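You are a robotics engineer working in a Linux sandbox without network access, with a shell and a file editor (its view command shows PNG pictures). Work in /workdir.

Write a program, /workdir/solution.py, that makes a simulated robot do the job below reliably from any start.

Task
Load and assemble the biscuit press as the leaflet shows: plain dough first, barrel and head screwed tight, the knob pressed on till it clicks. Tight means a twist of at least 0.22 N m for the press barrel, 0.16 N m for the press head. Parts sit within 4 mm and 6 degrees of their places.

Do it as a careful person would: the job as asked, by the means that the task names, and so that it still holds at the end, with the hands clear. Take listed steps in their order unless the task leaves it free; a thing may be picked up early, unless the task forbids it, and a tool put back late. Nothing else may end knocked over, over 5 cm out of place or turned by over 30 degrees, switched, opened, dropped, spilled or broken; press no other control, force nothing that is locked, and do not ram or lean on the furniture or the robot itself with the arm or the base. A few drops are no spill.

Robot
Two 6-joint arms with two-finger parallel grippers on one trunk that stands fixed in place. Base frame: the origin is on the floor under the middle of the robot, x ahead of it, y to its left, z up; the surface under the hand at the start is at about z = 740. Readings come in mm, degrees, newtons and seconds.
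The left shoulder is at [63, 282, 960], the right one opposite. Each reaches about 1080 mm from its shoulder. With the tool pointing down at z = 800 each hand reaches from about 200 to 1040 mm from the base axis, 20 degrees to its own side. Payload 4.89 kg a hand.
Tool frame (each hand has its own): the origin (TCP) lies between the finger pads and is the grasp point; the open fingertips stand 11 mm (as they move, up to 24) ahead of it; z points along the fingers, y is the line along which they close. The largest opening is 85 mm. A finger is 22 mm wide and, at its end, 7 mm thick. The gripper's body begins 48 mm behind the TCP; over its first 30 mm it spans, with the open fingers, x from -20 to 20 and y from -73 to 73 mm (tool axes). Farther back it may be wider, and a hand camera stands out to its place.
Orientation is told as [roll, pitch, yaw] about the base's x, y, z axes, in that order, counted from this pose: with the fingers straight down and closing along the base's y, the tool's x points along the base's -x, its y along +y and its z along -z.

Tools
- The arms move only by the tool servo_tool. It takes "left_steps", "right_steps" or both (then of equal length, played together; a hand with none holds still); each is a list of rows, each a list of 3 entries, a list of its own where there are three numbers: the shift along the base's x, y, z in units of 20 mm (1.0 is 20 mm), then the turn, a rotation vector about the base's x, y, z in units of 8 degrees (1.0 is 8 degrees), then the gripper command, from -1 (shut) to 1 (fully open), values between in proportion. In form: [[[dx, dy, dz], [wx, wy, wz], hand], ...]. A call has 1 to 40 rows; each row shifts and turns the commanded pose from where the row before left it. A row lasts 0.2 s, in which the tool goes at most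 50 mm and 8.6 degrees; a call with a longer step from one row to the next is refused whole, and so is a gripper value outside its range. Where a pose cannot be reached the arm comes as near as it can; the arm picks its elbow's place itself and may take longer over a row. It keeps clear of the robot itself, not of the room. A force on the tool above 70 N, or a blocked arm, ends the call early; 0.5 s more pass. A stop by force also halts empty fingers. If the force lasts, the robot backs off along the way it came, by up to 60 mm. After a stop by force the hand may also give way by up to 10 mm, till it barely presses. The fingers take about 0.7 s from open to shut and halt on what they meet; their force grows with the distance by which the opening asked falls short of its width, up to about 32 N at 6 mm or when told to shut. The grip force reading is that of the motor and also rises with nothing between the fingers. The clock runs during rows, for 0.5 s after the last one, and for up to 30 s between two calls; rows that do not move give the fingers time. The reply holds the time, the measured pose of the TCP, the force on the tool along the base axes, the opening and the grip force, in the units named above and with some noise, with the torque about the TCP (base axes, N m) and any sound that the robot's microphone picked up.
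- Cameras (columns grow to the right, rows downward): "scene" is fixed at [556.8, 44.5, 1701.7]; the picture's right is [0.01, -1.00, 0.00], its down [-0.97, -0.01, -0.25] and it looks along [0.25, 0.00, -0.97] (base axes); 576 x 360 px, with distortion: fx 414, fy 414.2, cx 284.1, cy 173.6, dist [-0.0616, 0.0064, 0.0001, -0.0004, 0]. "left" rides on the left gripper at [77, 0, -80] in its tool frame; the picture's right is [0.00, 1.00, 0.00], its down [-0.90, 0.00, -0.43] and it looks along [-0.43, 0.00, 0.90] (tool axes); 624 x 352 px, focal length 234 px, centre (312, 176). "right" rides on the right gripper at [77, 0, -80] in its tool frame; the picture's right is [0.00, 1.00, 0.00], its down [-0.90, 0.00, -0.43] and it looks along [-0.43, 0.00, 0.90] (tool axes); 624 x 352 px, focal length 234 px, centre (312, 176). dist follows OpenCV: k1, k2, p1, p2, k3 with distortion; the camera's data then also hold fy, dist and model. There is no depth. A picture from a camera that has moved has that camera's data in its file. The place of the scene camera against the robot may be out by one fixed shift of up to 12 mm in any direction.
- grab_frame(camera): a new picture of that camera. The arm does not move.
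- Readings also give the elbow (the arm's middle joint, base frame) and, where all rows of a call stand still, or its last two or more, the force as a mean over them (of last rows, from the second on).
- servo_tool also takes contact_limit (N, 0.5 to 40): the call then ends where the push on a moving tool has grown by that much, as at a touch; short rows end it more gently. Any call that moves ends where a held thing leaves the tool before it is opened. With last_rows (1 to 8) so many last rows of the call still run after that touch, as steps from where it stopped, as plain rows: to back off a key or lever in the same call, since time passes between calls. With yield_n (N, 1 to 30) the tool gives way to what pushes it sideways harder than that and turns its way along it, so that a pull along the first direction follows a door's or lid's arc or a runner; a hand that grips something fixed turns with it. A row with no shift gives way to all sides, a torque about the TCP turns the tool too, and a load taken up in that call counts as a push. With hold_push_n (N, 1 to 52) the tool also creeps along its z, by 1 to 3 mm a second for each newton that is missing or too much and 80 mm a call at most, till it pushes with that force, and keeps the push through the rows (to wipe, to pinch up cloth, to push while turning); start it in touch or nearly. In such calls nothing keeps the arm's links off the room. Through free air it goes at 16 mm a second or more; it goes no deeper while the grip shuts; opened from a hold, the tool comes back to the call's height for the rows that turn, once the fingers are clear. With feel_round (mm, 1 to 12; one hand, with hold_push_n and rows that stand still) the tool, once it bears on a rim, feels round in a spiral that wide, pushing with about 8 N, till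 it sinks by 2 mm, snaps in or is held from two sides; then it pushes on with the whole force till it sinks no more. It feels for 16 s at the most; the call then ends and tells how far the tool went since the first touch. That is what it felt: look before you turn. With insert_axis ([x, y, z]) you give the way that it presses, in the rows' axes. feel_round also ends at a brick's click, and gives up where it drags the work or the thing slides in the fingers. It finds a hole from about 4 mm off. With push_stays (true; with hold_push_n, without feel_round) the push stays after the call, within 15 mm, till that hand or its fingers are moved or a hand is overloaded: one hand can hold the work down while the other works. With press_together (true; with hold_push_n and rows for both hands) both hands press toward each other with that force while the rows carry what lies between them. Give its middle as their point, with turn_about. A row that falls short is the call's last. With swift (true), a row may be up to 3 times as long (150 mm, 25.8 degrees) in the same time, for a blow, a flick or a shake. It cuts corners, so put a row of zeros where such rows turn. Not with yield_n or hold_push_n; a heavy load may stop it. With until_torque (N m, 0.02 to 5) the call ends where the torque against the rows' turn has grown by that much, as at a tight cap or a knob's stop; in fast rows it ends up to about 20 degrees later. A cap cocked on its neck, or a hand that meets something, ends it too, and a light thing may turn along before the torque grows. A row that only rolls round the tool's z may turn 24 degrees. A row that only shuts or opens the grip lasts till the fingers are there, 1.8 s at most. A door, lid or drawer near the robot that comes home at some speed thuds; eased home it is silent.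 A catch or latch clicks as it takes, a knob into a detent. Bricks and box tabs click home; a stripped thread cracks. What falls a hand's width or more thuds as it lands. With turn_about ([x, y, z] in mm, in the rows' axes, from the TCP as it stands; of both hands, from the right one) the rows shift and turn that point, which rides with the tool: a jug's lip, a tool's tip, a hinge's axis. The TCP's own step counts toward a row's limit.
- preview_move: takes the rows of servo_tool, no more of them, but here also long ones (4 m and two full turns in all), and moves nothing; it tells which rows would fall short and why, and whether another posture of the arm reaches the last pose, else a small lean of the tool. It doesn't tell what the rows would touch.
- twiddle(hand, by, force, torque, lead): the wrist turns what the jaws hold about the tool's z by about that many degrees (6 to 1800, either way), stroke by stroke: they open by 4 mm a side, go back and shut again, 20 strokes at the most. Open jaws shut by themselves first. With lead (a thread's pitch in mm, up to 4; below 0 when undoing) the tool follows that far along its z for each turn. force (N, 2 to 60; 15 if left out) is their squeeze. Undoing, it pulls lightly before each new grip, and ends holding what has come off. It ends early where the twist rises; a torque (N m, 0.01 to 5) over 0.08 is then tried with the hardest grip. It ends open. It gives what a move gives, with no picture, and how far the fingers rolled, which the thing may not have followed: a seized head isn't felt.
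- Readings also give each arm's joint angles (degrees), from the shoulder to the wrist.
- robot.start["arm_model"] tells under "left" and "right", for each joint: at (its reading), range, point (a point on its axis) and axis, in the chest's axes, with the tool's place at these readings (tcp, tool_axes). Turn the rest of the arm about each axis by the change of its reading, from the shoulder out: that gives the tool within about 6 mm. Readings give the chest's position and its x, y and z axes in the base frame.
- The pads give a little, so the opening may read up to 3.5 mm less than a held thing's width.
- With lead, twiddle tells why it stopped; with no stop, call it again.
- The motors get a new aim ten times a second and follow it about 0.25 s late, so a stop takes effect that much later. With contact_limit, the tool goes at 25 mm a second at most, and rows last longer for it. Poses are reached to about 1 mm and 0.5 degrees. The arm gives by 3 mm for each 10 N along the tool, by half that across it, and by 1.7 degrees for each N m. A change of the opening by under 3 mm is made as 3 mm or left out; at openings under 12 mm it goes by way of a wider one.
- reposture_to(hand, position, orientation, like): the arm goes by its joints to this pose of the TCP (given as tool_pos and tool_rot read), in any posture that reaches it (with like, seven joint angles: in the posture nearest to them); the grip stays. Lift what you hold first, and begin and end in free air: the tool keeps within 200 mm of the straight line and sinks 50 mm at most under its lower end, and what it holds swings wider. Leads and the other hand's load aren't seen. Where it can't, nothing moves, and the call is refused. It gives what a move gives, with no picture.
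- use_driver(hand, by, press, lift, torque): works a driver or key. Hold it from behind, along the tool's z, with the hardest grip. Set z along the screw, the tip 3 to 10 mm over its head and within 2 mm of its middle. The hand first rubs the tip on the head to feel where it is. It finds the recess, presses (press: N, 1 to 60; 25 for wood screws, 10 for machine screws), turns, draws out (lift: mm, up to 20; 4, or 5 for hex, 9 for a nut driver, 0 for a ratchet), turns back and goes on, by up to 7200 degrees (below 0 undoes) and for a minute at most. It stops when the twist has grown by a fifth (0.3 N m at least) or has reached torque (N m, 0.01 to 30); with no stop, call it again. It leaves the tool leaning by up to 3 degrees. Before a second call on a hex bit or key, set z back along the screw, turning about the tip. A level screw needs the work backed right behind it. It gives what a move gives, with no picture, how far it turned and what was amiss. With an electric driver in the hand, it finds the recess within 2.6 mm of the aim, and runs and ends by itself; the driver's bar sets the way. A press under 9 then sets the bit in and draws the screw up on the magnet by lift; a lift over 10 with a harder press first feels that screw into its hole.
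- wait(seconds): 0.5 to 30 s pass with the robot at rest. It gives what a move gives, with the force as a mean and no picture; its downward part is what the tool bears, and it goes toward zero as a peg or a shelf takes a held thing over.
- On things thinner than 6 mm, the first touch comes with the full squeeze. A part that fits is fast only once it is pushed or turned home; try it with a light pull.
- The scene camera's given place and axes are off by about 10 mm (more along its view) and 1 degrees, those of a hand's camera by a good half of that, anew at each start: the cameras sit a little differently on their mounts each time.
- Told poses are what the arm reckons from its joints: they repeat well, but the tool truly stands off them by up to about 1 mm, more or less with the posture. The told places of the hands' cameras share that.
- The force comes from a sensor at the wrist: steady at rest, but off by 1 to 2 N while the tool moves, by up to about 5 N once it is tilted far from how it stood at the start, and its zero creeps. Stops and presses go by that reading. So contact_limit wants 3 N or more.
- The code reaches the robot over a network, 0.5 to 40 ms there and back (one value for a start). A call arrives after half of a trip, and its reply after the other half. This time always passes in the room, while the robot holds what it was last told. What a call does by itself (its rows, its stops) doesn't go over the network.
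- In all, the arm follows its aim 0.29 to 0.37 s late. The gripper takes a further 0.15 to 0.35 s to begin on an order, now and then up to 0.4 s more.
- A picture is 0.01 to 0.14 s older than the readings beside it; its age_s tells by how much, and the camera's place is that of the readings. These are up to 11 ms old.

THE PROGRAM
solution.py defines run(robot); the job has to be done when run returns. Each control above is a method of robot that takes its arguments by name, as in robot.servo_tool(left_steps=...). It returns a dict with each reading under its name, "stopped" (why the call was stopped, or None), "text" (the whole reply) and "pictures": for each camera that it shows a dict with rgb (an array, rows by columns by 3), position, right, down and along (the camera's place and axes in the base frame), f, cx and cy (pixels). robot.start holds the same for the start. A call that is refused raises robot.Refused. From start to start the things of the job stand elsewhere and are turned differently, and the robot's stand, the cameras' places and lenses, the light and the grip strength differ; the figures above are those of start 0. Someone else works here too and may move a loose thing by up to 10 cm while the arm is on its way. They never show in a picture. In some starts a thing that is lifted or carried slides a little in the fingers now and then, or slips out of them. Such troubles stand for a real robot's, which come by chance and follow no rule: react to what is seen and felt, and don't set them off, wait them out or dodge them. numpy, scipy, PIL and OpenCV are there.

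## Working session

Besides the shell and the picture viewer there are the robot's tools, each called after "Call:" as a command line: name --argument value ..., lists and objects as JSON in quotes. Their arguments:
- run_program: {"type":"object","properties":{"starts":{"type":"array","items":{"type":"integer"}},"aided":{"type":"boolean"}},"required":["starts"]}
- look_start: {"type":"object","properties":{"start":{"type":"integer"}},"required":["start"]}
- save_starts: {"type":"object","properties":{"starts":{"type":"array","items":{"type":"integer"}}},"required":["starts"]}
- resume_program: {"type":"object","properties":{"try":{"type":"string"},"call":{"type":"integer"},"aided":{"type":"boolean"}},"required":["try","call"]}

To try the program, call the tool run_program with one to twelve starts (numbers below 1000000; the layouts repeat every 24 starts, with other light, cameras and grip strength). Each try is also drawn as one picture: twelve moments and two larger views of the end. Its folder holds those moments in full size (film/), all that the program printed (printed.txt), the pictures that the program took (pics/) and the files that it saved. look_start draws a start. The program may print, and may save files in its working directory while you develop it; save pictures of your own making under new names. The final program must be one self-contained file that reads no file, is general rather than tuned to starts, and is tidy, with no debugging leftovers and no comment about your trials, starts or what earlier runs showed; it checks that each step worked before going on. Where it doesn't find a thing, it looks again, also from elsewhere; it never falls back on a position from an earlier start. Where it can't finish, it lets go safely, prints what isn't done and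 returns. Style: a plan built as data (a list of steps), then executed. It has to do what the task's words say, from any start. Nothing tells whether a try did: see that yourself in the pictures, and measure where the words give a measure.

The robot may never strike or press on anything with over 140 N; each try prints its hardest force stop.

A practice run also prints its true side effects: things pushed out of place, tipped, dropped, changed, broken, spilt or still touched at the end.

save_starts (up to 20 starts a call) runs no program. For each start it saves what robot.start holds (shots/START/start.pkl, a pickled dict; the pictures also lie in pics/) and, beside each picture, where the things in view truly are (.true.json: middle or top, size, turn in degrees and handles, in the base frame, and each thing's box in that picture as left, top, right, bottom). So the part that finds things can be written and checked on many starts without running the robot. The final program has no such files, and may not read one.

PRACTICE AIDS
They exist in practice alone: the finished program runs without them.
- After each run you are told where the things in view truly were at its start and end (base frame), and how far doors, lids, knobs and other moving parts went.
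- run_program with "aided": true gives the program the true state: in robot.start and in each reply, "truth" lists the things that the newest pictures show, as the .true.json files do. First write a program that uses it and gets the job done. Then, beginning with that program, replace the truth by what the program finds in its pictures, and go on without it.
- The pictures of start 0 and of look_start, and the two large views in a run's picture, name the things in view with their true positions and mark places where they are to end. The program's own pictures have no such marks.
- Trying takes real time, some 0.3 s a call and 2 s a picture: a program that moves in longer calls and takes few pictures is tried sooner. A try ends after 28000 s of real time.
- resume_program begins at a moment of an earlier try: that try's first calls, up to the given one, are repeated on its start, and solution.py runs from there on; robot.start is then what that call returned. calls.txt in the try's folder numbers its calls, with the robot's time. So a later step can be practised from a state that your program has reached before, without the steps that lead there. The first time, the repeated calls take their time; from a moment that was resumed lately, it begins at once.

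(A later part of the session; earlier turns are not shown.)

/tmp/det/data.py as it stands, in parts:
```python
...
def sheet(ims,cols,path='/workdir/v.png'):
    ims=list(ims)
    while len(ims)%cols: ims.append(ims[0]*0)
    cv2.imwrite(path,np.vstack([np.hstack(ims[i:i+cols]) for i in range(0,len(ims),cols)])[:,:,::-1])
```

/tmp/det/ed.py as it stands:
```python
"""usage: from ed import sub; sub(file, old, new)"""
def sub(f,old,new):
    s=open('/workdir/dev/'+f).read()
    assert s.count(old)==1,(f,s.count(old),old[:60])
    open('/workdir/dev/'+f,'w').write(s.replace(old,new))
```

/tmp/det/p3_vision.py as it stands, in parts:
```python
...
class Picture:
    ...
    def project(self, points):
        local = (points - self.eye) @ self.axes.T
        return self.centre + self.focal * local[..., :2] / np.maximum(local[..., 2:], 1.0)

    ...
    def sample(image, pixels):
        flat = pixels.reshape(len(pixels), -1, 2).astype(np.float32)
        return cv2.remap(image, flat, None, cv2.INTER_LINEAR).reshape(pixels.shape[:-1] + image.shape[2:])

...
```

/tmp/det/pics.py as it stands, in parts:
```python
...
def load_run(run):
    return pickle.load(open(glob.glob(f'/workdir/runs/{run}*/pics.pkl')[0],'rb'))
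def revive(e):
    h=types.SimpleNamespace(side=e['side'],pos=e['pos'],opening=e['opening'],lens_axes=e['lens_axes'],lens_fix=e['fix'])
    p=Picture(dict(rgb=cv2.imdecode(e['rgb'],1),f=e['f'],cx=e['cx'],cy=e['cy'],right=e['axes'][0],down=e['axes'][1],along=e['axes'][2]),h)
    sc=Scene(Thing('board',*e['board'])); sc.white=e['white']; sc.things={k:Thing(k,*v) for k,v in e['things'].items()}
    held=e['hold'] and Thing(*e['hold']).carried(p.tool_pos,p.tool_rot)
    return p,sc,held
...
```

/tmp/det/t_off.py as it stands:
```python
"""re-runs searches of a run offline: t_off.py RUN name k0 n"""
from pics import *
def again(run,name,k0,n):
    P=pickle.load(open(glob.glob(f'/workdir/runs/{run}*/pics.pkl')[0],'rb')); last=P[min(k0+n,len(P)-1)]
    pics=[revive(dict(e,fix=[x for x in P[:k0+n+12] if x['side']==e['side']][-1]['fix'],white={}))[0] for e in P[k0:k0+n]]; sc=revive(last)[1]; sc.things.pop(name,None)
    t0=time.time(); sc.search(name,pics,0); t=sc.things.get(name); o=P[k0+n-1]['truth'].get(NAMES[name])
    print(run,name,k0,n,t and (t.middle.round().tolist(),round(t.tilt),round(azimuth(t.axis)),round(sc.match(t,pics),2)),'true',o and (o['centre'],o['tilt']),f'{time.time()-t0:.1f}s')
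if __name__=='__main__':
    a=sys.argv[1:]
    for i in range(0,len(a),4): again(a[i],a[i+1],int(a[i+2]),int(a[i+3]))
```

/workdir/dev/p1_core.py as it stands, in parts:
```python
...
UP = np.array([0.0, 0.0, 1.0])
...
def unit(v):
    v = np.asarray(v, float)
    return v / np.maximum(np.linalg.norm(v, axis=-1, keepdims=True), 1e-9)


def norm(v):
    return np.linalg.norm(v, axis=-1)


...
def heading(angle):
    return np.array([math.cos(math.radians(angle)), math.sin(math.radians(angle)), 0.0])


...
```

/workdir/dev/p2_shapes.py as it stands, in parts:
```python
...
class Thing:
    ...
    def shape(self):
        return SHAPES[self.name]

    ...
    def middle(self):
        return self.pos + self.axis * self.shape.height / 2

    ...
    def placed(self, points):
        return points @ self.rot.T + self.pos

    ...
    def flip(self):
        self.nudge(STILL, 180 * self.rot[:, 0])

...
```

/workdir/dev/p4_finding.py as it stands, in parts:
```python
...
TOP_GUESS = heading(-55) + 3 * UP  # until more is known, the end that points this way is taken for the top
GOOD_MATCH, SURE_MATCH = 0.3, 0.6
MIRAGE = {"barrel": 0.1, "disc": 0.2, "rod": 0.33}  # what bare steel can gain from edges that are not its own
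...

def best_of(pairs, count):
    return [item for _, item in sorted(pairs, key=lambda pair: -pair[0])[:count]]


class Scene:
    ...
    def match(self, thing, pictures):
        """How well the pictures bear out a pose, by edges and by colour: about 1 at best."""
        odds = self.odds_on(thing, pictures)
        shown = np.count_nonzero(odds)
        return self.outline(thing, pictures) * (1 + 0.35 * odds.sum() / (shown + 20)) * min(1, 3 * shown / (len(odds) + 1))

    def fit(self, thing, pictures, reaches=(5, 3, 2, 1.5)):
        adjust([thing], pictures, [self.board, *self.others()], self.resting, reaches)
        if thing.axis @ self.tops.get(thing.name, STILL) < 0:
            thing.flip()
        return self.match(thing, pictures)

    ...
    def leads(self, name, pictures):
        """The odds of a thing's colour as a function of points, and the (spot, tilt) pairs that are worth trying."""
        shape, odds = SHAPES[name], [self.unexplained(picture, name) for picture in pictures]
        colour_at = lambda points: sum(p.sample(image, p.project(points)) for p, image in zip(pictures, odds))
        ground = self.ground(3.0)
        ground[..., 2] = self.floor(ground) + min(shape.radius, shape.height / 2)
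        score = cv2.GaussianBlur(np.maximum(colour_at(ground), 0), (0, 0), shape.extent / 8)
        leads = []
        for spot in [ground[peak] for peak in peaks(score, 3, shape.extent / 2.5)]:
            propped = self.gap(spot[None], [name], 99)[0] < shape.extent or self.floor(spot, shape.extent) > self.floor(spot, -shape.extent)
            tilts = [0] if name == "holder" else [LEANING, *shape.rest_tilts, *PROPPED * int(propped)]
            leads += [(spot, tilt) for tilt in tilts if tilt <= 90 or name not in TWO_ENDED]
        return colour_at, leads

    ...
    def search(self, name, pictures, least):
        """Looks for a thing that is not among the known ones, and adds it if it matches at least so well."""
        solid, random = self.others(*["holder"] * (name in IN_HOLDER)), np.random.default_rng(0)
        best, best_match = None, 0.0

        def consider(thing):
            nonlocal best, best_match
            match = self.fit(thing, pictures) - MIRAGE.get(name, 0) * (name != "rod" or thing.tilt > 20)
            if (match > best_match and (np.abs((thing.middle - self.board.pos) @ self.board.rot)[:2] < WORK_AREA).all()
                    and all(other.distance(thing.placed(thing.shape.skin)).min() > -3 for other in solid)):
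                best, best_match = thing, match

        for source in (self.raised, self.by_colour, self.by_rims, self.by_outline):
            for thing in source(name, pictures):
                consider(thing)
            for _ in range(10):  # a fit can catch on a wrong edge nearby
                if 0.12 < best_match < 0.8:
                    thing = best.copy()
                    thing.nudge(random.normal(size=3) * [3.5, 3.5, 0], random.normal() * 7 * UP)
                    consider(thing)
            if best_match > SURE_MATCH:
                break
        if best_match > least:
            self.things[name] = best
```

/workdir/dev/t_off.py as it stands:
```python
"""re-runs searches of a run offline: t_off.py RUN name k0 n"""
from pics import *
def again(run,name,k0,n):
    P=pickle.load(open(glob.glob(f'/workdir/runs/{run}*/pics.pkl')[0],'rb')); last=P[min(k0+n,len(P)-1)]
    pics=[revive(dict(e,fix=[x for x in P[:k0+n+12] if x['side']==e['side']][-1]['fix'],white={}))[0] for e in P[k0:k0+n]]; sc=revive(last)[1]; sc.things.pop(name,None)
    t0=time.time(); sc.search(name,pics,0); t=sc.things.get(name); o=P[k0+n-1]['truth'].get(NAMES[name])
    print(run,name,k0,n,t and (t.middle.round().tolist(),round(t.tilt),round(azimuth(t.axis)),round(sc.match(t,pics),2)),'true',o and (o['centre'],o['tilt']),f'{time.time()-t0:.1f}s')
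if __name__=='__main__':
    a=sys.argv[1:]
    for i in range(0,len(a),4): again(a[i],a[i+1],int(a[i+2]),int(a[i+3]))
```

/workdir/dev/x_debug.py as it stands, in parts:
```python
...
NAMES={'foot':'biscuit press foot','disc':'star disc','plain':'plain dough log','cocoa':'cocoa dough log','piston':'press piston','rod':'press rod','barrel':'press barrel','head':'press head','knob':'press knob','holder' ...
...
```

View /workdir/v.png

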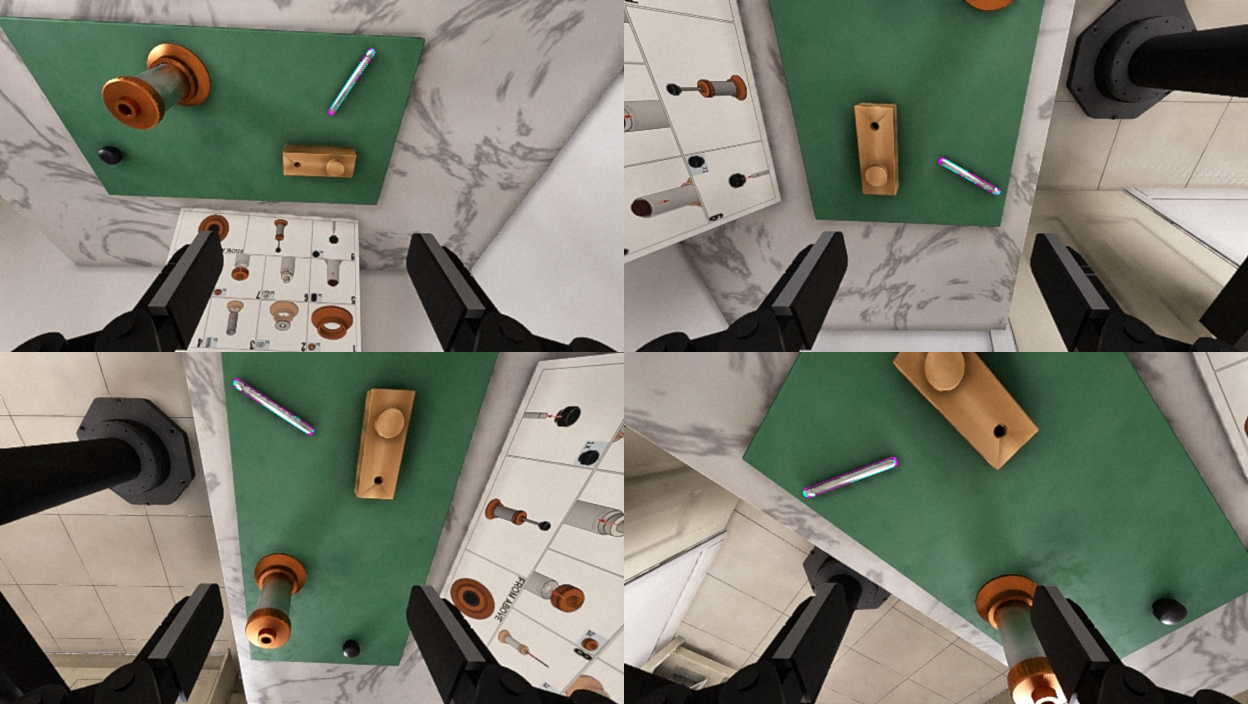

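```bash
cd /workdir/dev; sed -n 1,100p p2_shapes.py
```

```text
# ---------------------------------------------------------------------------------- the things

class Shape:
    """A solid of revolution about z, or with a stretch a block with rounded corners.

    The profile lists (radius, height) corners: along the underside outward, up, and back in.
    """
    CELL, MARGIN, FACETS = 0.25, 50.0, 48

    def __init__(self, colour, profile, stretch=(0.0, 0.0), pitch=3.0):
        self.colour, self.profile, self.stretch = colour, np.array(profile, float), np.array(stretch)
        self.radius, self.height = self.profile.max(0)
        self.extent = math.hypot(self.radius + norm(self.stretch), self.height / 2)
        self.build_field()
        self.build_edges(pitch)
        self.build_skin()
        hull = cv2.convexHull(np.float32([*self.profile, (0, 0), (0, self.height)]))[:, 0]
        self.rest_tilts = [0.0] + [math.degrees(math.atan2(dz, dr)) for dr, dz in np.roll(hull, -1, 0) - hull
                                   if dz > 8] + [180.0]

    def build_field(self):
        size = ((self.profile.max(0) + 2 * self.MARGIN) / self.CELL).astype(int)
        solid = np.zeros(size[::-1], np.uint8)
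        for half in (self.profile, self.profile * [-1, 1]):
            cv2.fillPoly(solid, [np.round((half + self.MARGIN) / self.CELL).astype(np.int32)], 1)
        away = lambda mask: cv2.distanceTransform(mask, cv2.DIST_L2, cv2.DIST_MASK_PRECISE)
        self.field = (away(1 - solid) - away(solid)) * self.CELL

    def build_edges(self, pitch):
        """Samples every edge of a mesh, with its direction and the normals of its two faces."""
        def circle(offset):
            angle = (np.arange(self.FACETS) + offset) * 2 * np.pi / self.FACETS
            return np.stack([np.cos(angle), np.sin(angle)], -1)

        def spin(section, ring, stretch):
            flat = section[:, None, :1] * ring + np.sign(ring) * stretch
            return np.concatenate([flat, np.broadcast_to(section[:, None, 1:], flat.shape[:2] + (1,))], -1)

        self.rings = spin(self.profile, circle(0.5), self.stretch)
        faces = spin(unit(np.roll(self.profile, -1, 0) - self.profile)[:, ::-1] * [1, -1], circle(1), 0)
        start = np.concatenate([self.rings, self.rings]).reshape(-1, 3)
        span = np.concatenate([np.roll(self.rings, -1, 1), np.roll(self.rings, -1, 0)]).reshape(-1, 3) - start
        sides = np.stack([np.concatenate([faces, faces]),
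                          np.concatenate([np.roll(faces, 1, 0), np.roll(faces, 1, 1)])], -2).reshape(-1, 2, 3)
        radius = self.profile[:, 0]
        real = np.repeat(np.r_[radius > 0, np.abs(faces[:, 0, 2]) < 0.99] & np.r_[radius >= 0, radius > 0], self.FACETS)
        count = np.ceil(norm(span) / pitch).astype(int) * real
        edge = np.repeat(np.arange(len(count)), count)
        share = np.concatenate([(np.arange(n) + 0.5) / n for n in count if n])
        self.points = start[edge] + share[:, None] * span[edge]
        self.spans, self.sides = span[edge] / count[edge, None], sides[edge]
        convex = (np.cross(self.sides[:, 1], self.sides[:, 0]) * self.spans).sum(-1) < 0
        self.crease = convex & ((self.sides[:, 0] * self.sides[:, 1]).sum(-1) < 0.6)

    def build_skin(self, count=120):
        """A few points spread evenly over the surface."""
        following = np.roll(self.profile, -1, 0)
        girth = self.profile[:, 0] + following[:, 0] + self.stretch.sum()
        area = np.r_[0, np.cumsum(norm(following - self.profile) * girth)]
        share = np.linspace(0, area[-1], count + 2)[1:-1]
        radius, z = (np.interp(share, area, np.r_[values, values[0]]) for values in self.profile.T)
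        ring = np.stack([np.cos(2.4 * np.arange(count)), np.sin(2.4 * np.arange(count))], -1)
        self.hull = self.rings[:, ::3].reshape(-1, 3)
        self.skin = np.c_[ring * radius[:, None] + np.clip(1.3 * ring, -1, 1) * self.stretch, z]

    def distance(self, points):
        """Signed distance of points in the shape's own frame."""
        flat = np.abs(points[..., :2]) - self.stretch if self.stretch.any() else points[..., :2]
        radius = norm(np.maximum(flat, 0)) if self.stretch.any() else norm(flat)
        cells = (np.stack([points[..., 2], radius], -1) + self.MARGIN) / self.CELL + 0.5
        inside = np.clip(cells, 0, np.array(self.field.shape) - 1)
        return self.field[inside[..., 0].astype(int), inside[..., 1].astype(int)] + norm(cells - inside) * self.CELL


DOUGH = [(0, 0), (18.4, 0), (19.4, 1), (20, 9), (20, 26), (19.4, 34), (18.4, 35), (0, 35)]
SHAPES = {
    "foot": Shape("copper", [(28, 0), (46, 0), (46, 3), (33.3, 14), (32.2, 17), (32.2, 27), (26.3, 27),
                             (25, 24.5), (25, 16), (18.7, 15.5), (18.7, 14.9)]),
    "disc": Shape("steel", [(0, 0), (24.6, 0), (24.6, 2), (0, 2)]),
    "barrel": Shape("steel", [(22, 0), (24.4, 0), (24.4, 100), (22, 100)]),
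    "plain": Shape("yellow", DOUGH),
    "cocoa": Shape("brown", DOUGH),
    "piston": Shape("white", [(0, 0), (21, 0), (21, 10), (11, 10), (11, 26), (7, 26), (5.6, 23), (5.6, 12), (0, 12)]),
    "head": Shape("copper", [(25, 0), (29.8, 0), (29.8, 13.5), (28.4, 16), (11, 16), (11, 26), (6.6, 26),
                             (5.6, 24), (5.6, 10), (25, 10)]),
    "rod": Shape("steel", [(0, 0), (3, 0), (5, 3), (5, 107.5), (3.5, 110), (0, 110)]),
    "knob": Shape("black", [(0, 0), (11.5, 0), (11.5, 3), (17.5, 9.5), (17.5, 18.5), (15.3, 21.7), (3, 25), (0, 25)]),
    "holder": Shape("tan", [(0, 0), (1, 0), (1, 30), (0, 30)], stretch=(64, 24)),
    "board": Shape("green", [(0, 0), (1, 0), (1, 12), (0, 12)], stretch=(162.8, 296.7), pitch=8),
}
TABLE_TOP = 740.0
BOARD_TOP = TABLE_TOP + SHAPES["board"].height


@dataclass(eq=False)
class Thing:
    name: str
    pos: np.ndarray  # the middle of its underside
```

```bash
cd /workdir/dev; for s in 240 241 242 245 246 247 248 249 250 251; do echo == $s; grep -h "rod" ../runs/089_start$s/log.txt | cut -c1-170 | head -14; done
```

```text
2:Leaflet: 1 foot,2 disc,3 barrel(screw),4 plain,5 cocoa,6 piston(boss up),7 head(screw),8 rod,9 knob.
== 240
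[43 t55] search rod [0] 10 MISSING 16.3s
[835 t1170] search rod [110] 2 [857.0, 200.0, 813.0] err [-0.1, 0.4, 0.0] tilt 0.5/0 m=0.72 0.8s
[837 t1175] pick rod left [856.71, 199.99, 867.5] yaw 0 slant 0 lean 0.0 open 26.0 cost 1.67
[849 t1186]   load rod pic 113 seen-exp [0.0, 0.0, 0.0] [0.0, -0.0, -0.0] true-exp [0.56, -0.32, 0.4] 1 col 0.4 sq 26.9
[851 t1190] ## DROP rod [810.55, 110.6, 972.5] 0
[855 t1195] !! TROUBLE <run_path>.Trouble: the rod is not between the fingers
[865 t1207]   truth moved press rod [856.0, 200.0, 848.0] [775.0, 161.0, 757.0] 90
[901 t1256] search rod [114] 10 MISSING 11.2s
[901 t1256] search rod [114] 10 MISSING 12.2s
[923 t1314] search rod [114] 15 MISSING 16.4s
[950 t1361] search rod [114] 21 MISSING 19.7s
[959 t1393] touch rod -6.35
[959 t1393] !! TROUBLE <run_path>.Trouble: the rod is not in the press
[1005 t1452] search rod [136] 10 MISSING 19.2s
== 241
[2141 t3172] search rod [254] 2 [898.0, 103.0, 813.0] err [0.8, 0.6, -0.0] tilt 0.4/0 m=0.86 0.3s
[2143 t3176] pick rod left [895.86, 102.2, 867.35] yaw 0 slant 8 lean 8.0 open 26.0 cost 9.41
[2152 t3185]   load rod pic 257 seen-exp [0.0, 0.0, 0.0] [0.0, -0.0, -0.0] true-exp [-0.1, -0.31, 0.1] 0 col 0.45 sq 31.9
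[2156 t3191]   load rod pic 258 seen-exp [0.0, 0.0, 0.0] [0.0, -0.0, -0.0] true-exp [-0.05, -0.52, -0.31] 0 col 0.74 sq 32.0
[2157 t3192] ## DROP rod [758.96, -30.51, 971.79] 0
[2161 t3197] !! TROUBLE <run_path>.Trouble: the rod is not between the fingers
[2171 t3208]   truth moved press rod [759.0, -31.0, 972.0] [759.0, -29.0, 907.0] 4
[2207 t3259] search rod [259] 10 MISSING 18.8s
[2207 t3259] search rod [259] 10 MISSING 17.4s
[2225 t3312] search rod [259] 14 MISSING 23.3s
[2234 t3350]   truth moved press rod [759.0, -29.0, 907.0] [755.0, -31.0, 907.0] 0
[2250 t3368] search rod [259] 20 MISSING 20.1s
[2262 t3405] touch rod -4.15
[2262 t3405] == end put the rod in True cpu 91s
== 242
[43 t55] search rod [0] 10 MISSING 15.3s
[968 t1448] search rod [138] 2 [851.0, 167.0, 813.0] err [-0.1, -0.2, -0.0] tilt 0.4/0 m=0.78 0.8s
[970 t1453] pick rod left [850.9, 166.43, 867.49] yaw 0 slant 0 lean 0.0 open 26.0 cost 1.64
[979 t1462]   load rod pic 141 seen-exp [0.0, 0.0, 0.0] [0.0, -0.0, -0.0] true-exp [-0.61, -0.17, -0.2] 0 col 0.45 sq 42.5
[980 t1463] ## DROP rod [850.27, 167.07, 864.4] 1
[984 t1468] !! TROUBLE <run_path>.Trouble: the rod is not between the fingers
[994 t1479]   truth moved press rod [851.0, 167.0, 850.0] [851.0, 167.0, 813.0] 0
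[1040 t1571] search rod [152] 2 [851.0, 167.0, 813.0] err [-0.5, 0.3, -0.0] tilt 0.3/0 m=0.73 0.8s
[1042 t1576] pick rod left [850.64, 167.07, 867.49] yaw 0 slant 0 lean 0.0 open 26.0 cost 1.48
[1050 t1585] !! TROUBLE <run_path>.Trouble: the rod is not between the fingers
[1107 t1689] search rod [165] 2 [851.0, 167.0, 813.0] err [-0.2, 0.3, -0.0] tilt 0.4/0 m=0.75 0.9s
[1109 t1694] pick rod left [850.81, 166.9, 867.49] yaw 0 slant 0 lean 0.0 open 26.0 cost 1.6
[1126 t1710]   load rod pic 168 seen-exp [0.0, 0.0, 0.0] [0.0, -0.0, 0.0] true-exp [-0.29, 0.64, -0.29] 1 col 0.49 sq 42.7
[1130 t1715]   load rod pic 169 seen-exp [0.0, 0.0, 0.0] [0.0, -0.0, 0.0] true-exp [-0.02, 0.46, -0.01] 1 col 0.68 sq 42.5
== 245
[42 t58] search rod [0] 10 MISSING 16.2s
[930 t1386] search rod [124] 2 [862.0, 87.0, 813.0] err [0.4, -0.0, 0.0] tilt 0.1/0 m=0.86 0.3s
[932 t1392] pick rod left [862.36, 87.03, 867.5] yaw 0 slant 0 lean 0.0 open 26.0 cost 1.3
[942 t1402]   load rod pic 127 seen-exp [0.41, -0.1, 0.65] [-0.02, -0.26, 0.0] true-exp [0.21, -0.16, -0.09] 1 col 0.43 sq 24.5
[944 t1407] ## DROP rod [712.18, -6.3, 972.55] 0
[948 t1412] !! TROUBLE <run_path>.Trouble: the rod is not between the fingers
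[958 t1424]   truth moved press rod [863.0, 87.0, 849.0] [676.0, 40.0, 757.0] 90
[994 t1475] search rod [128] 10 MISSING 19.1s
[1004 t1521] search rod [138] 2 [676.0, 40.0, 757.0] err [-0.1, -0.1, 0.0] tilt 90.1/90 m=0.83 6.8s
[1006 t1535] pick rod left [656.13, 63.4, 778.0] yaw 130 slant 2 lean 88.0 open 26.0 cost 104.19
[1015 t1544]   load rod pic 141 seen-exp [1.57, 0.32, 13.59] [0.01, -4.8, -0.39] true-exp [-0.02, -0.5, 0.34] 90 col 0.93 sq 24.5
[1019 t1554]   load rod pic 142 seen-exp [-1.08, -0.23, -7.56] [0.05, 9.6, 0.1] true-exp [-1.6, -0.63, -13.78] 5 col 0.81 sq 24.8
[1027 t1567]   load rod pic 143 seen-exp [0.67, -0.46, 3.27] [-0.01, -3.87, 0.2] true-exp [-0.64, 0.32, -6.08] 85 col 0.92 sq 24.8
[1034 t1585] set down rod [774.32, 144.54, 752.33] 90.18
== 246
[42 t58] search rod [0] 10 MISSING 15.1s
[1506 t2426] search rod [202] 2 [845.0, 164.0, 813.0] err [0.1, -0.5, -0.0] tilt 0.2/0 m=0.64 0.8s
[1508 t2432] pick rod left [844.94, 164.58, 867.5] yaw 0 slant 0 lean 0.0 open 26.0 cost 1.38
[1517 t2441]   load rod pic 205 seen-exp [0.0, 0.0, 0.0] [0.0, -0.0, -0.0] true-exp [-0.17, 0.32, 0.09] 0 col 0.45 sq 33.8
[1521 t2446]   load rod pic 206 seen-exp [0.0, 0.0, 0.0] [0.0, -0.0, -0.0] true-exp [0.48, -0.2, 0.39] 0 col 0.64 sq 34.0
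[1539 t2474] touch rod 0.1
[1539 t2474] == end put the rod in True cpu 3s
[1546 t2487]   truth moved press rod [781.0, 2.0, 972.0] [781.0, 2.0, 907.0] 0
== 247
[42 t58] search rod [0] 10 MISSING 16.5s
[1166 t1877] search rod [176] 2 [850.0, 278.0, 813.0] err [0.7, 0.0, -0.0] tilt 0.2/0 m=0.77 0.9s
[1168 t1882] pick rod left [849.6, 277.87, 867.5] yaw 0 slant 0 lean 0.0 open 26.0 cost 1.36
[1177 t1892]   load rod pic 179 seen-exp [0.0, 0.0, 0.0] [0.0, -0.0, -0.0] true-exp [0.73, 0.61, -0.09] 1 col 0.38 sq 32.4
[1179 t1897] ## DROP rod [807.26, 118.09, 972.2] 0
[1183 t1902] !! TROUBLE <run_path>.Trouble: the rod is not between the fingers
[1193 t1914]   truth moved press rod [849.0, 278.0, 849.0] [807.0, 119.0, 807.0] 0
[1239 t1998] search rod [190] 2 [826.0, 119.0, 807.0] err [18.8, 0.0, -0.0] tilt 0.0/0 m=0.32 5.5s
[1241 t2008] pick rod left [825.81, 119.03, 861.5] yaw 0 slant 0 lean 0.0 open 26.0 cost 1.55
[1243 t2008] !! TROUBLE <run_path>.Trouble: the rod is no longer where it was seen
[1298 t2103] search rod [203] 2 MISSING 4.6s
[1348 t2201] search rod [215] 2 [825.0, 119.0, 807.0] err [18.4, 0.1, -0.0] tilt 0.0/0 m=0.32 5.1s
[1350 t2211] pick rod left [825.38, 119.11, 861.5] yaw 0 slant 0 lean 0.0 open 26.0 cost 1.54
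[1352 t2212] !! TROUBLE <run_path>.Trouble: the rod is no longer where it was seen
== 248
[42 t56] search rod [0] 10 MISSING 15.9s
[1200 t1773] search rod [174] 2 [905.0, 194.0, 813.0] err [0.1, -0.0, -0.0] tilt 0.2/0 m=0.79 0.7s
[1202 t1778] pick rod left [905.08, 193.79, 867.49] yaw 0 slant 0 lean 0.0 open 26.0 cost 1.4
[1211 t1787]   load rod pic 177 seen-exp [0.0, 0.0, 0.0] [0.0, -0.0, -0.0] true-exp [0.09, -0.33, -0.11] 0 col 0.41 sq 25.5
[1213 t1791] ## DROP rod [811.34, 159.9, 971.39] 0
[1217 t1796] !! TROUBLE <run_path>.Trouble: the rod is not between the fingers
[1227 t1807]   truth moved press rod [905.0, 194.0, 849.0] [766.0, 202.0, 757.0] 90
[1265 t1858] search rod [178] 10 MISSING 16.3s
[1265 t1858] search rod [178] 10 MISSING 16.3s
[1285 t1911] search rod [178] 15 MISSING 17.5s
[1310 t1961] search rod [178] 21 MISSING 24.0s
[1629 t2435] == end put the rod in False cpu 136s
== 249
[42 t57] search rod [0] 10 MISSING 15.4s
[875 t1326] search rod [115] 2 [835.0, 158.0, 813.0] err [0.1, -0.5, -0.0] tilt 0.2/0 m=0.69 0.9s
[877 t1331] pick rod left [834.99, 157.32, 867.49] yaw 0 slant 0 lean 0.0 open 26.0 cost 1.42
[886 t1341]   load rod pic 118 seen-exp [0.0, 0.0, 0.0] [0.0, -0.0, -0.0] true-exp [0.22, 0.18, 0.1] 0 col 0.4 sq 42.6
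[890 t1346]   load rod pic 119 seen-exp [0.34, -0.19, 0.18] [0.07, -0.38, -0.0] true-exp [-0.04, 0.14, 0.5] 0 col 0.65 sq 43.0
[909 t1373] touch rod -0.04
[909 t1373] == end put the rod in True cpu 4s
[915 t1384]   truth moved press rod [773.0, -5.0, 972.0] [773.0, -5.0, 907.0] 0
== 250
[42 t55] search rod [0] 10 MISSING 15.0s
[220 t310] search rod [37] 10 MISSING 17.9s
[931 t1361] search rod [135] 10 MISSING 22.7s
[1051 t1575] search rod [152] 2 [846.0, 153.0, 813.0] err [-0.3, -1.0, 0.0] tilt 0.4/0 m=0.63 0.8s
[1053 t1580] pick rod left [845.68, 152.6, 867.5] yaw 0 slant 0 lean 0.0 open 26.0 cost 1.6
[1070 t1595]   load rod pic 155 seen-exp [0.88, -0.11, 0.26] [0.0, -0.11, -0.0] true-exp [0.37, -0.04, -0.1] 0 col 0.39 sq 36.5
[1074 t1601]   load rod pic 156 seen-exp [0.0, 0.0, 0.0] [0.0, -0.0, -0.0] true-exp [-0.56, 0.2, -0.46] 1 col 0.64 sq 37.0
[1086 t1620] touch rod -0.15
[1086 t1620] == end put the rod in True cpu 3s
[1093 t1632]   truth moved press rod [779.0, -19.0, 973.0] [780.0, -18.0, 907.0] 0
== 251
[42 t58] search rod [0] 10 MISSING 16.4s
[1311 t1995] search rod [171] 2 [845.0, 215.0, 813.0] err [0.3, -0.1, -0.0] tilt 0.0/0 m=0.80 0.9s
[1313 t2000] pick rod left [845.33, 214.92, 867.5] yaw 0 slant 0 lean 0.0 open 26.0 cost 1.24
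[1322 t2010]   load rod pic 174 seen-exp [0.0, 0.0, 0.0] [0.0, -0.0, -0.0] true-exp [-0.26, -0.31, -0.1] 0 col 0.42 sq 35.7
[1324 t2014] ## DROP rod [835.56, 185.09, 971.7] 0
[1328 t2019] !! TROUBLE <run_path>.Trouble: the rod is not between the fingers
[1338 t2032]   truth moved press rod [845.0, 215.0, 849.0] [836.0, 186.0, 807.0] 3
[1375 t2087] search rod [175] 10 MISSING 22.9s
[1384 t2131] search rod [185] 2 [834.0, 186.0, 806.0] err [-1.6, 0.3, -0.6] tilt 12.4/3 m=0.43 7.7s
[1386 t2145] pick rod left [844.24, 186.16, 859.87] yaw -1 slant 4 lean 8.0 open 26.0 cost 9.3
[1388 t2146] !! TROUBLE <run_path>.Trouble: the rod is no longer where it was seen
[1435 t2211] search rod [188] 10 MISSING 21.7s
[1445 t2258] search rod [198] 2 [836.0, 189.0, 807.0] err [-0.2, 2.7, -0.0] tilt 0.0/3 m=0.58 6.7s
[1447 t2271] pick rod left [835.76, 188.71, 861.5] yaw 0 slant 0 lean 0.0 open 26.0 cost 1.24
```

```bash
cd /workdir/dev; cat > t_crop.py <<'EOF'
from pics import *
run=sys.argv[1]; P=load_run(run); ims=[]
for a in sys.argv[3:]:
    e=P[int(a)]; p,sc,held=revive(e); o=e['truth'][NAMES[sys.argv[2]]]
    c=p.project(np.array([o['centre']],float))[0]; r=75
    im=cv2.getRectSubPix(np.ascontiguousarray(p.rgb),(2*r,2*r),(float(c[0]),float(c[1])))
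    ims.append(cv2.resize(im,(600,600),interpolation=cv2.INTER_CUBIC))
sheet(ims,2)
EOF
python t_crop.py 089_start245 rod 138 139 140 131
```

```text
(no output)
```

View /workdir/v.png

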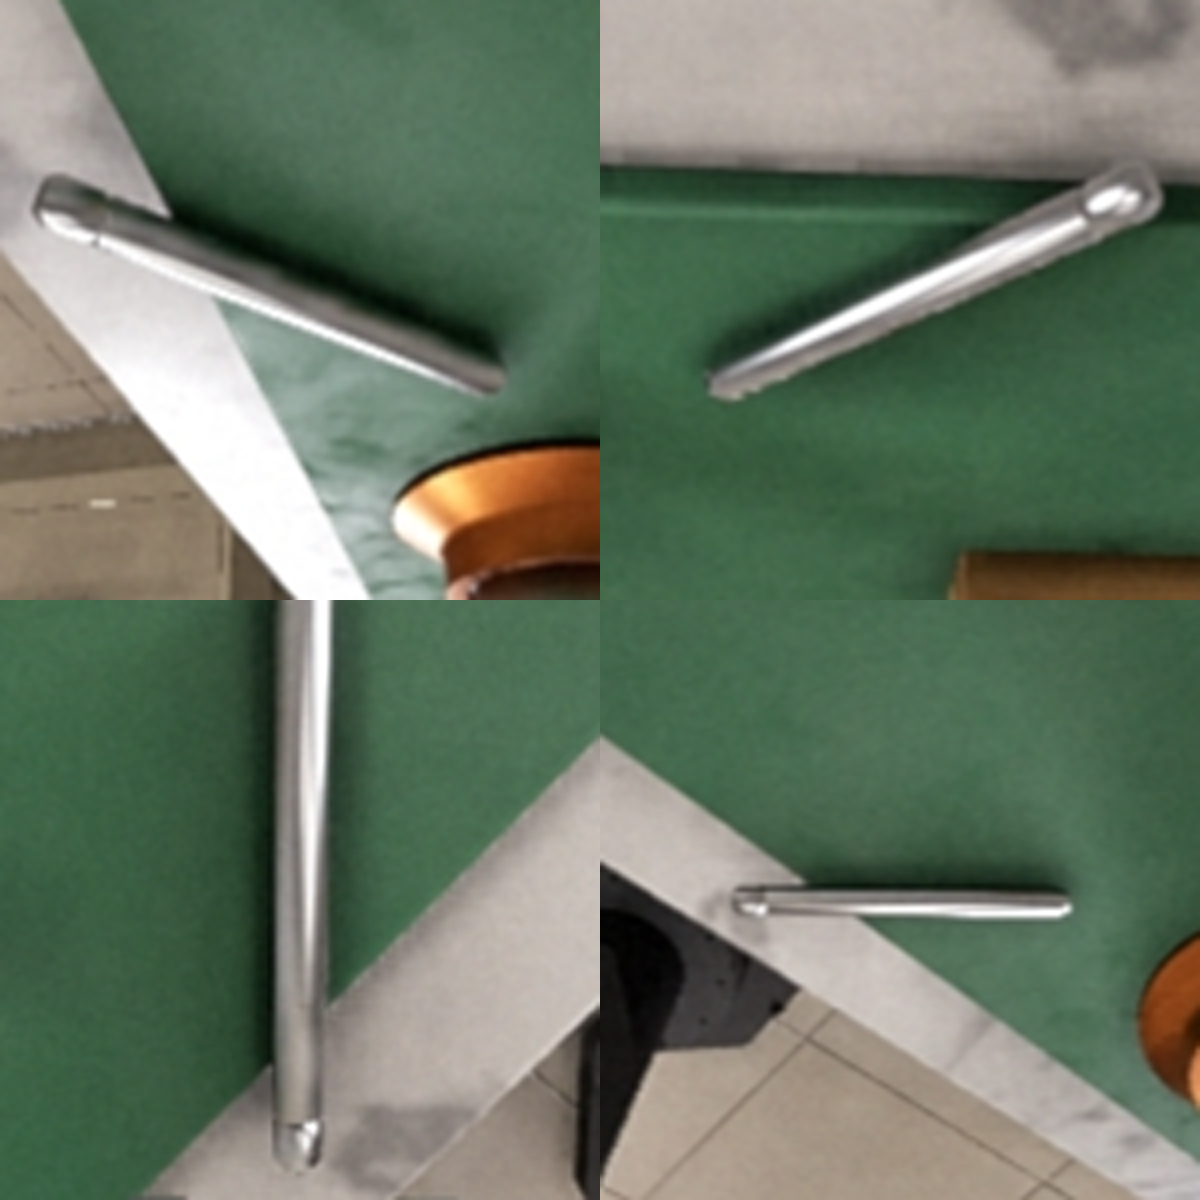

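```bash
cd /workdir/dev; cat > t_groove.py <<'EOF'
from pics import *
def strip(p,t,zs=np.arange(-6,116,0.25)):
    to=unit(np.cross(t.axis,np.cross(p.eye-t.middle,t.axis))); side=np.cross(t.axis,to)
    a=np.radians(np.arange(-80,81,4)); ring=5*(np.cos(a)[:,None]*to+np.sin(a)[:,None]*side)
    return p.sample(p.rgb,p.project(t.pos+zs[None,:,None]*t.axis+ring[:,None]))
rows=[]
for run,ks in (('089_start245',(124,125,138,139,140)),('089_start249',(115,116,118,119)),('089_start250',(152,153))):
    P=load_run(run)
    for k in ks:
        e=P[k]; p,sc,held=revive(e); t=held or revive(P[min(k+2,max(ks[:2])+1 if k<130 and run!='089_start249' else k+2)])[1].things.get('rod') or sc.things['rod']
        if k in (138,139,140): t=revive(P[140])[1].things['rod']
        rows.append(strip(p,t)); rows.append(np.zeros((4,rows[0].shape[1],3),np.uint8))
im=cv2.resize(np.vstack(rows),None,fx=2.5,fy=2,interpolation=cv2.INTER_CUBIC)
for z in range(0,111,10): cv2.putText(im,str(z),(int((z+6)*10)-2,12),0,0.4,(255,0,0)); cv2.line(im,(int((z+6)*10),14),(int((z+6)*10),22),(255,0,0))
cv2.imwrite('/workdir/v.png',im[...,::-1])
EOF
python t_groove.py
```

```text
(no output)
```

View /workdir/v.png

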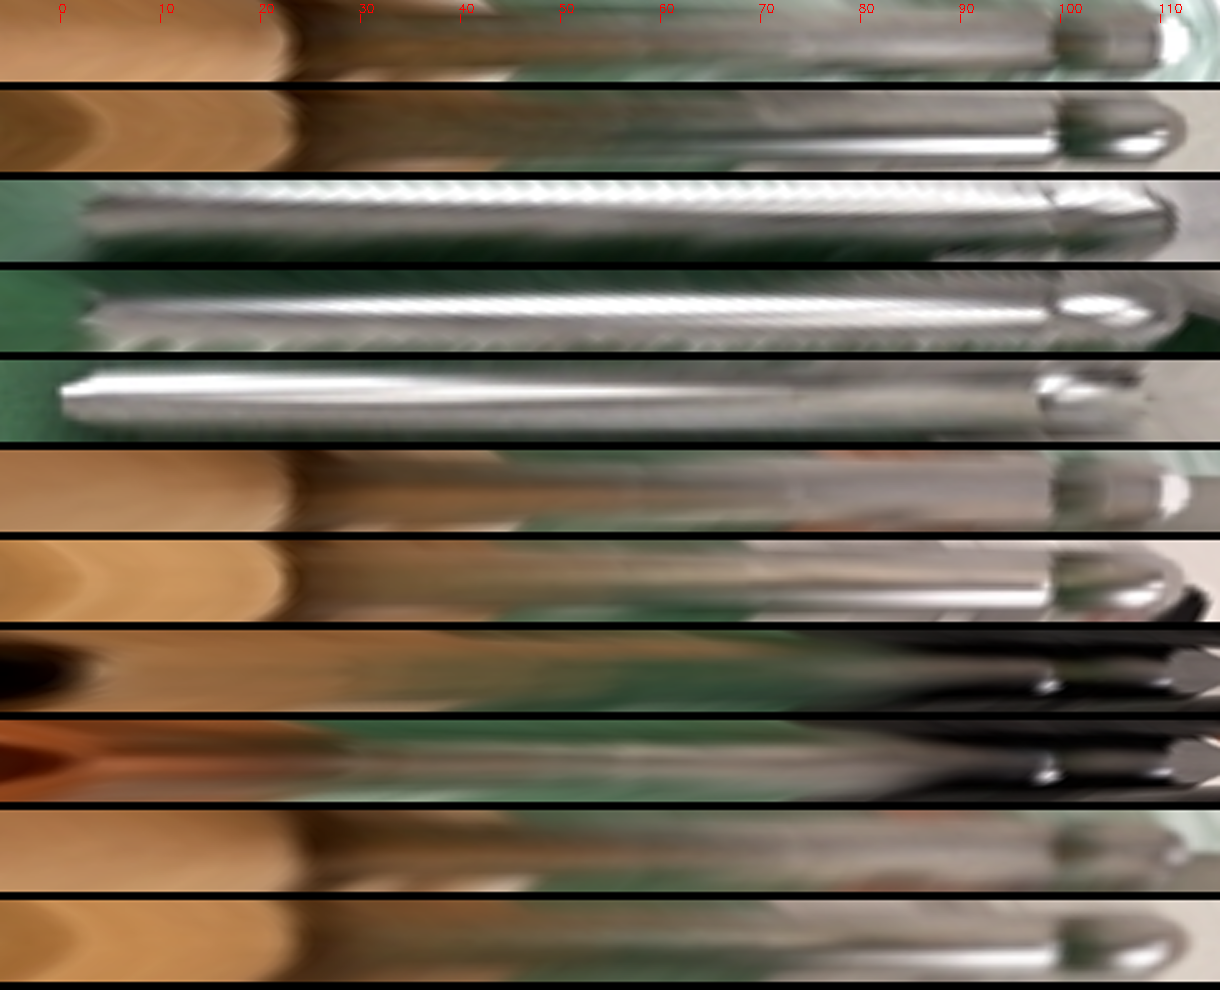

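```bash
cd /workdir/dev; cat > /tmp/e.py <<'EOF'
from ed import sub
sub('p4_finding.py','''        score = cv2.GaussianBlur(np.maximum(colour_at(ground), 0), (0, 0), shape.extent / 8)
''','''        score = cv2.GaussianBlur(np.maximum(colour_at(ground), 0), (0, 0), min(shape.extent, 3 * shape.radius + norm(shape.stretch)) / 8)
''')
sub('p4_finding.py','''def best_of(pairs, count):''','''def groove_contrast(rod, height, pictures):
    """How sharply the rod's sheen changes at a height, as it does at the groove under its top."""
    outward, changes = np.array([heading(angle) for angle in range(0, 360, 10)]), []
    for picture in pictures:
        facing = outward[outward @ unit(((picture.eye - rod.pos) @ rod.rot) * [1, 1, 0]) > 0.5]
        pixels = picture.project(rod.placed(rod.shape.radius * facing + np.multiply.outer((height - 2, height + 2), UP)[:, None]))
        changes += list(norm(np.subtract(*picture.sample(picture.tones, pixels)))[picture.sample(picture.open, pixels).all(0)])
    return np.sum(changes) / (len(changes) + 1)


def best_of(pairs, count):''')
sub('p4_finding.py','''        if best_match > least:
            self.things[name] = best''','''        if best_match > least:
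            self.things[name] = best
            if name == "rod" and best.tilt > 20 and groove_contrast(best, GROOVE, pictures) < groove_contrast(best, best.shape.height - GROOVE, pictures):
                best.flip()''')
sub('p4_finding.py','''GOOD_MATCH, SURE_MATCH''','''GROOVE = 99.0  # its height on the rod
GOOD_MATCH, SURE_MATCH''')
EOF
PYTHONPATH=. python /tmp/e.py; ./build.sh; cat lib.py | head -20
sed -i 's/round(sc.match(t,pics),2)),/round(sc.match(t,pics),2),name=="rod" and [round(groove_contrast(t,z,pics),1) for z in (99,11)]),/' t_off.py
(python t_off.py 089_start245 rod 144 10 089_start248 rod 178 10 089_start240 rod 114 10 089_start245 rod 128 10 089_start245 rod 138 2 089_start240 rod 136 10 > /tmp/a.txt &  python t_off.py 089_start247 rod 180 10 089_start247 rod 190 2 089_start247 rod 203 2 089_start247 rod 215 2 089_start251 rod 175 10 089_start251 rod 185 2 089_start251 rod 188 10 089_start251 rod 198 2; wait; cat /tmp/a.txt) | sed 's/np.float[0-9]*//g'
```

```text
2168 ../solution.py
import glob,time,sys,types
for f in sorted(glob.glob('/workdir/dev/p[0-9]_*.py')): exec(compile(open(f).read(),f,'exec'))
from data import load,sheet
NAMES={'foot':'biscuit press foot','disc':'star disc','plain':'plain dough log','cocoa':'cocoa dough log','piston':'press piston','rod':'press rod','barrel':'press barrel','head':'press head','knob':'press knob','holder':'beech holder','board':'green prep board'}
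def setup(s):
    d=load(s); robot=types.SimpleNamespace(start=d['start'])
    hands={k:Hand(robot,k) for k in('left','right')}
    return d,hands
def pic_of(e,hands):
    h=hands[e['side']]; h.opening=e['opening']; h.pos=e['pos']; p=Picture(e['pic'],h); p.tag=e['tag']; return p
def true_things(T):
    out={}
    for k,n in NAMES.items():
        o=T.get(n)
        if not o: continue
        c=np.array(o['centre']); R=np.eye(3)
        if k=='holder': R=turn(o['yaw']*UP)
        if k=='board': R=turn((o['yaw']+90)*UP)
        if o['tilt']>3:
            if k!='barrel': continue
089_start247 rod 180 10 ([807.0, 119.0, 807.0], 0, -160, (0.69), [(22.2), (3.1)]) true ([807.0, 119.0, 807.0], 0) 5.3s
089_start247 rod 190 2 ([826.0, 119.0, 807.0], 0, 121, (0.32), [(25.8), (3.8)]) true ([807.0, 119.0, 807.0], 0) 3.5s
089_start247 rod 203 2 ([938.0, 116.0, 807.0], 0, -102, (0.16), [(6.7), (4.1)]) true ([807.0, 119.0, 807.0], 0) 3.6s
089_start247 rod 215 2 ([825.0, 119.0, 807.0], 0, 79, (0.32), [(26.5), (3.9)]) true ([807.0, 119.0, 807.0], 0) 3.6s
089_start251 rod 175 10 ([836.0, 187.0, 807.0], 0, 131, (0.47), [(28.3), (7.0)]) true ([836.0, 186.0, 807.0], 3) 14.6s
089_start251 rod 185 2 ([834.0, 186.0, 806.0], 12, -1, (0.43), [(26.9), (16.5)]) true ([836.0, 186.0, 807.0], 3) 4.6s
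089_start251 rod 188 10 ([836.0, 187.0, 807.0], 0, 141, (0.45), [(30.4), (7.1)]) true ([836.0, 186.0, 807.0], 3) 14.8s
089_start251 rod 198 2 ([836.0, 189.0, 807.0], 0, 172, (0.58), [(76.4), (3.9)]) true ([836.0, 186.0, 807.0], 3) 4.7s
089_start245 rod 144 10 ([726.0, 172.0, 757.0], 90, 150, (1.01), [(51.3), (6.1)]) true ([726.0, 173.0, 757.0], 90) 3.6s
089_start248 rod 178 10 ([767.0, 202.0, 757.0], 90, 137, (0.83), [(36.8), (6.6)]) true ([766.0, 202.0, 757.0], 90) 12.7s
089_start240 rod 114 10 ([775.0, 161.0, 757.0], 90, 125, (0.86), [(20.4), (7.0)]) true ([775.0, 161.0, 757.0], 90) 12.9s
089_start245 rod 128 10 ([676.0, 40.0, 757.0], 90, 131, (0.79), [(29.2), (7.2)]) true ([676.0, 40.0, 757.0], 90) 13.8s
089_start245 rod 138 2 ([676.0, 40.0, 757.0], 90, 130, (0.83), [(30.5), (7.1)]) true ([676.0, 40.0, 757.0], 90) 3.9s
089_start240 rod 136 10 ([775.0, 161.0, 757.0], 90, 125, (0.86), [(25.8), (7.3)]) true ([775.0, 161.0, 757.0], 90) 12.4s
```

```bash
cd /workdir/dev; cat > t_rod2.py <<'EOF'
from pics import *
ims=[]
for run,k0,n in (('089_start247',190,2),('089_start247',203,2),('089_start251',185,2),('089_start251',198,2)):
    P=load_run(run); pics=[revive(e)[0] for e in P[k0:k0+n]]; sc=revive(P[k0+n])[1]; sc.things.pop('rod',None); o=P[k0+n-1]['truth'][NAMES['rod']]
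    t=Thing('rod',np.array(o['centre'])-55*UP); m=sc.fit(t,pics); print(run,k0,o['centre'],o['tilt'],t.middle.round(1),round(t.tilt,1),round(m,2),[round(sc.match(t,[p]),2) for p in pics])
    for p in pics:
        c=p.project(t.middle[None])[0]; ims.append(cv2.resize(cv2.getRectSubPix(np.ascontiguousarray(p.rgb),(156,156),(float(c[0]),float(c[1]))),(312,312)))
sheet(ims,4)
EOF
python t_rod2.py | sed 's/np.float[0-9]*//g'
```

```text
089_start247 190 [807.0, 119.0, 807.0] 0 [806.8 118.3 807. ] 0.0 0.74 [(0.64), (0.72)]
089_start247 203 [807.0, 119.0, 807.0] 0 [807.  118.3 807. ] 0.0 0.71 [(0.63), (0.68)]
089_start251 185 [836.0, 186.0, 807.0] 3 [835.6 188.5 807. ] 0.0 0.62 [(0.38), (0.79)]
089_start251 198 [836.0, 186.0, 807.0] 3 [835.8 188.6 807. ] 0.0 0.57 [(0.37), (0.72)]
```

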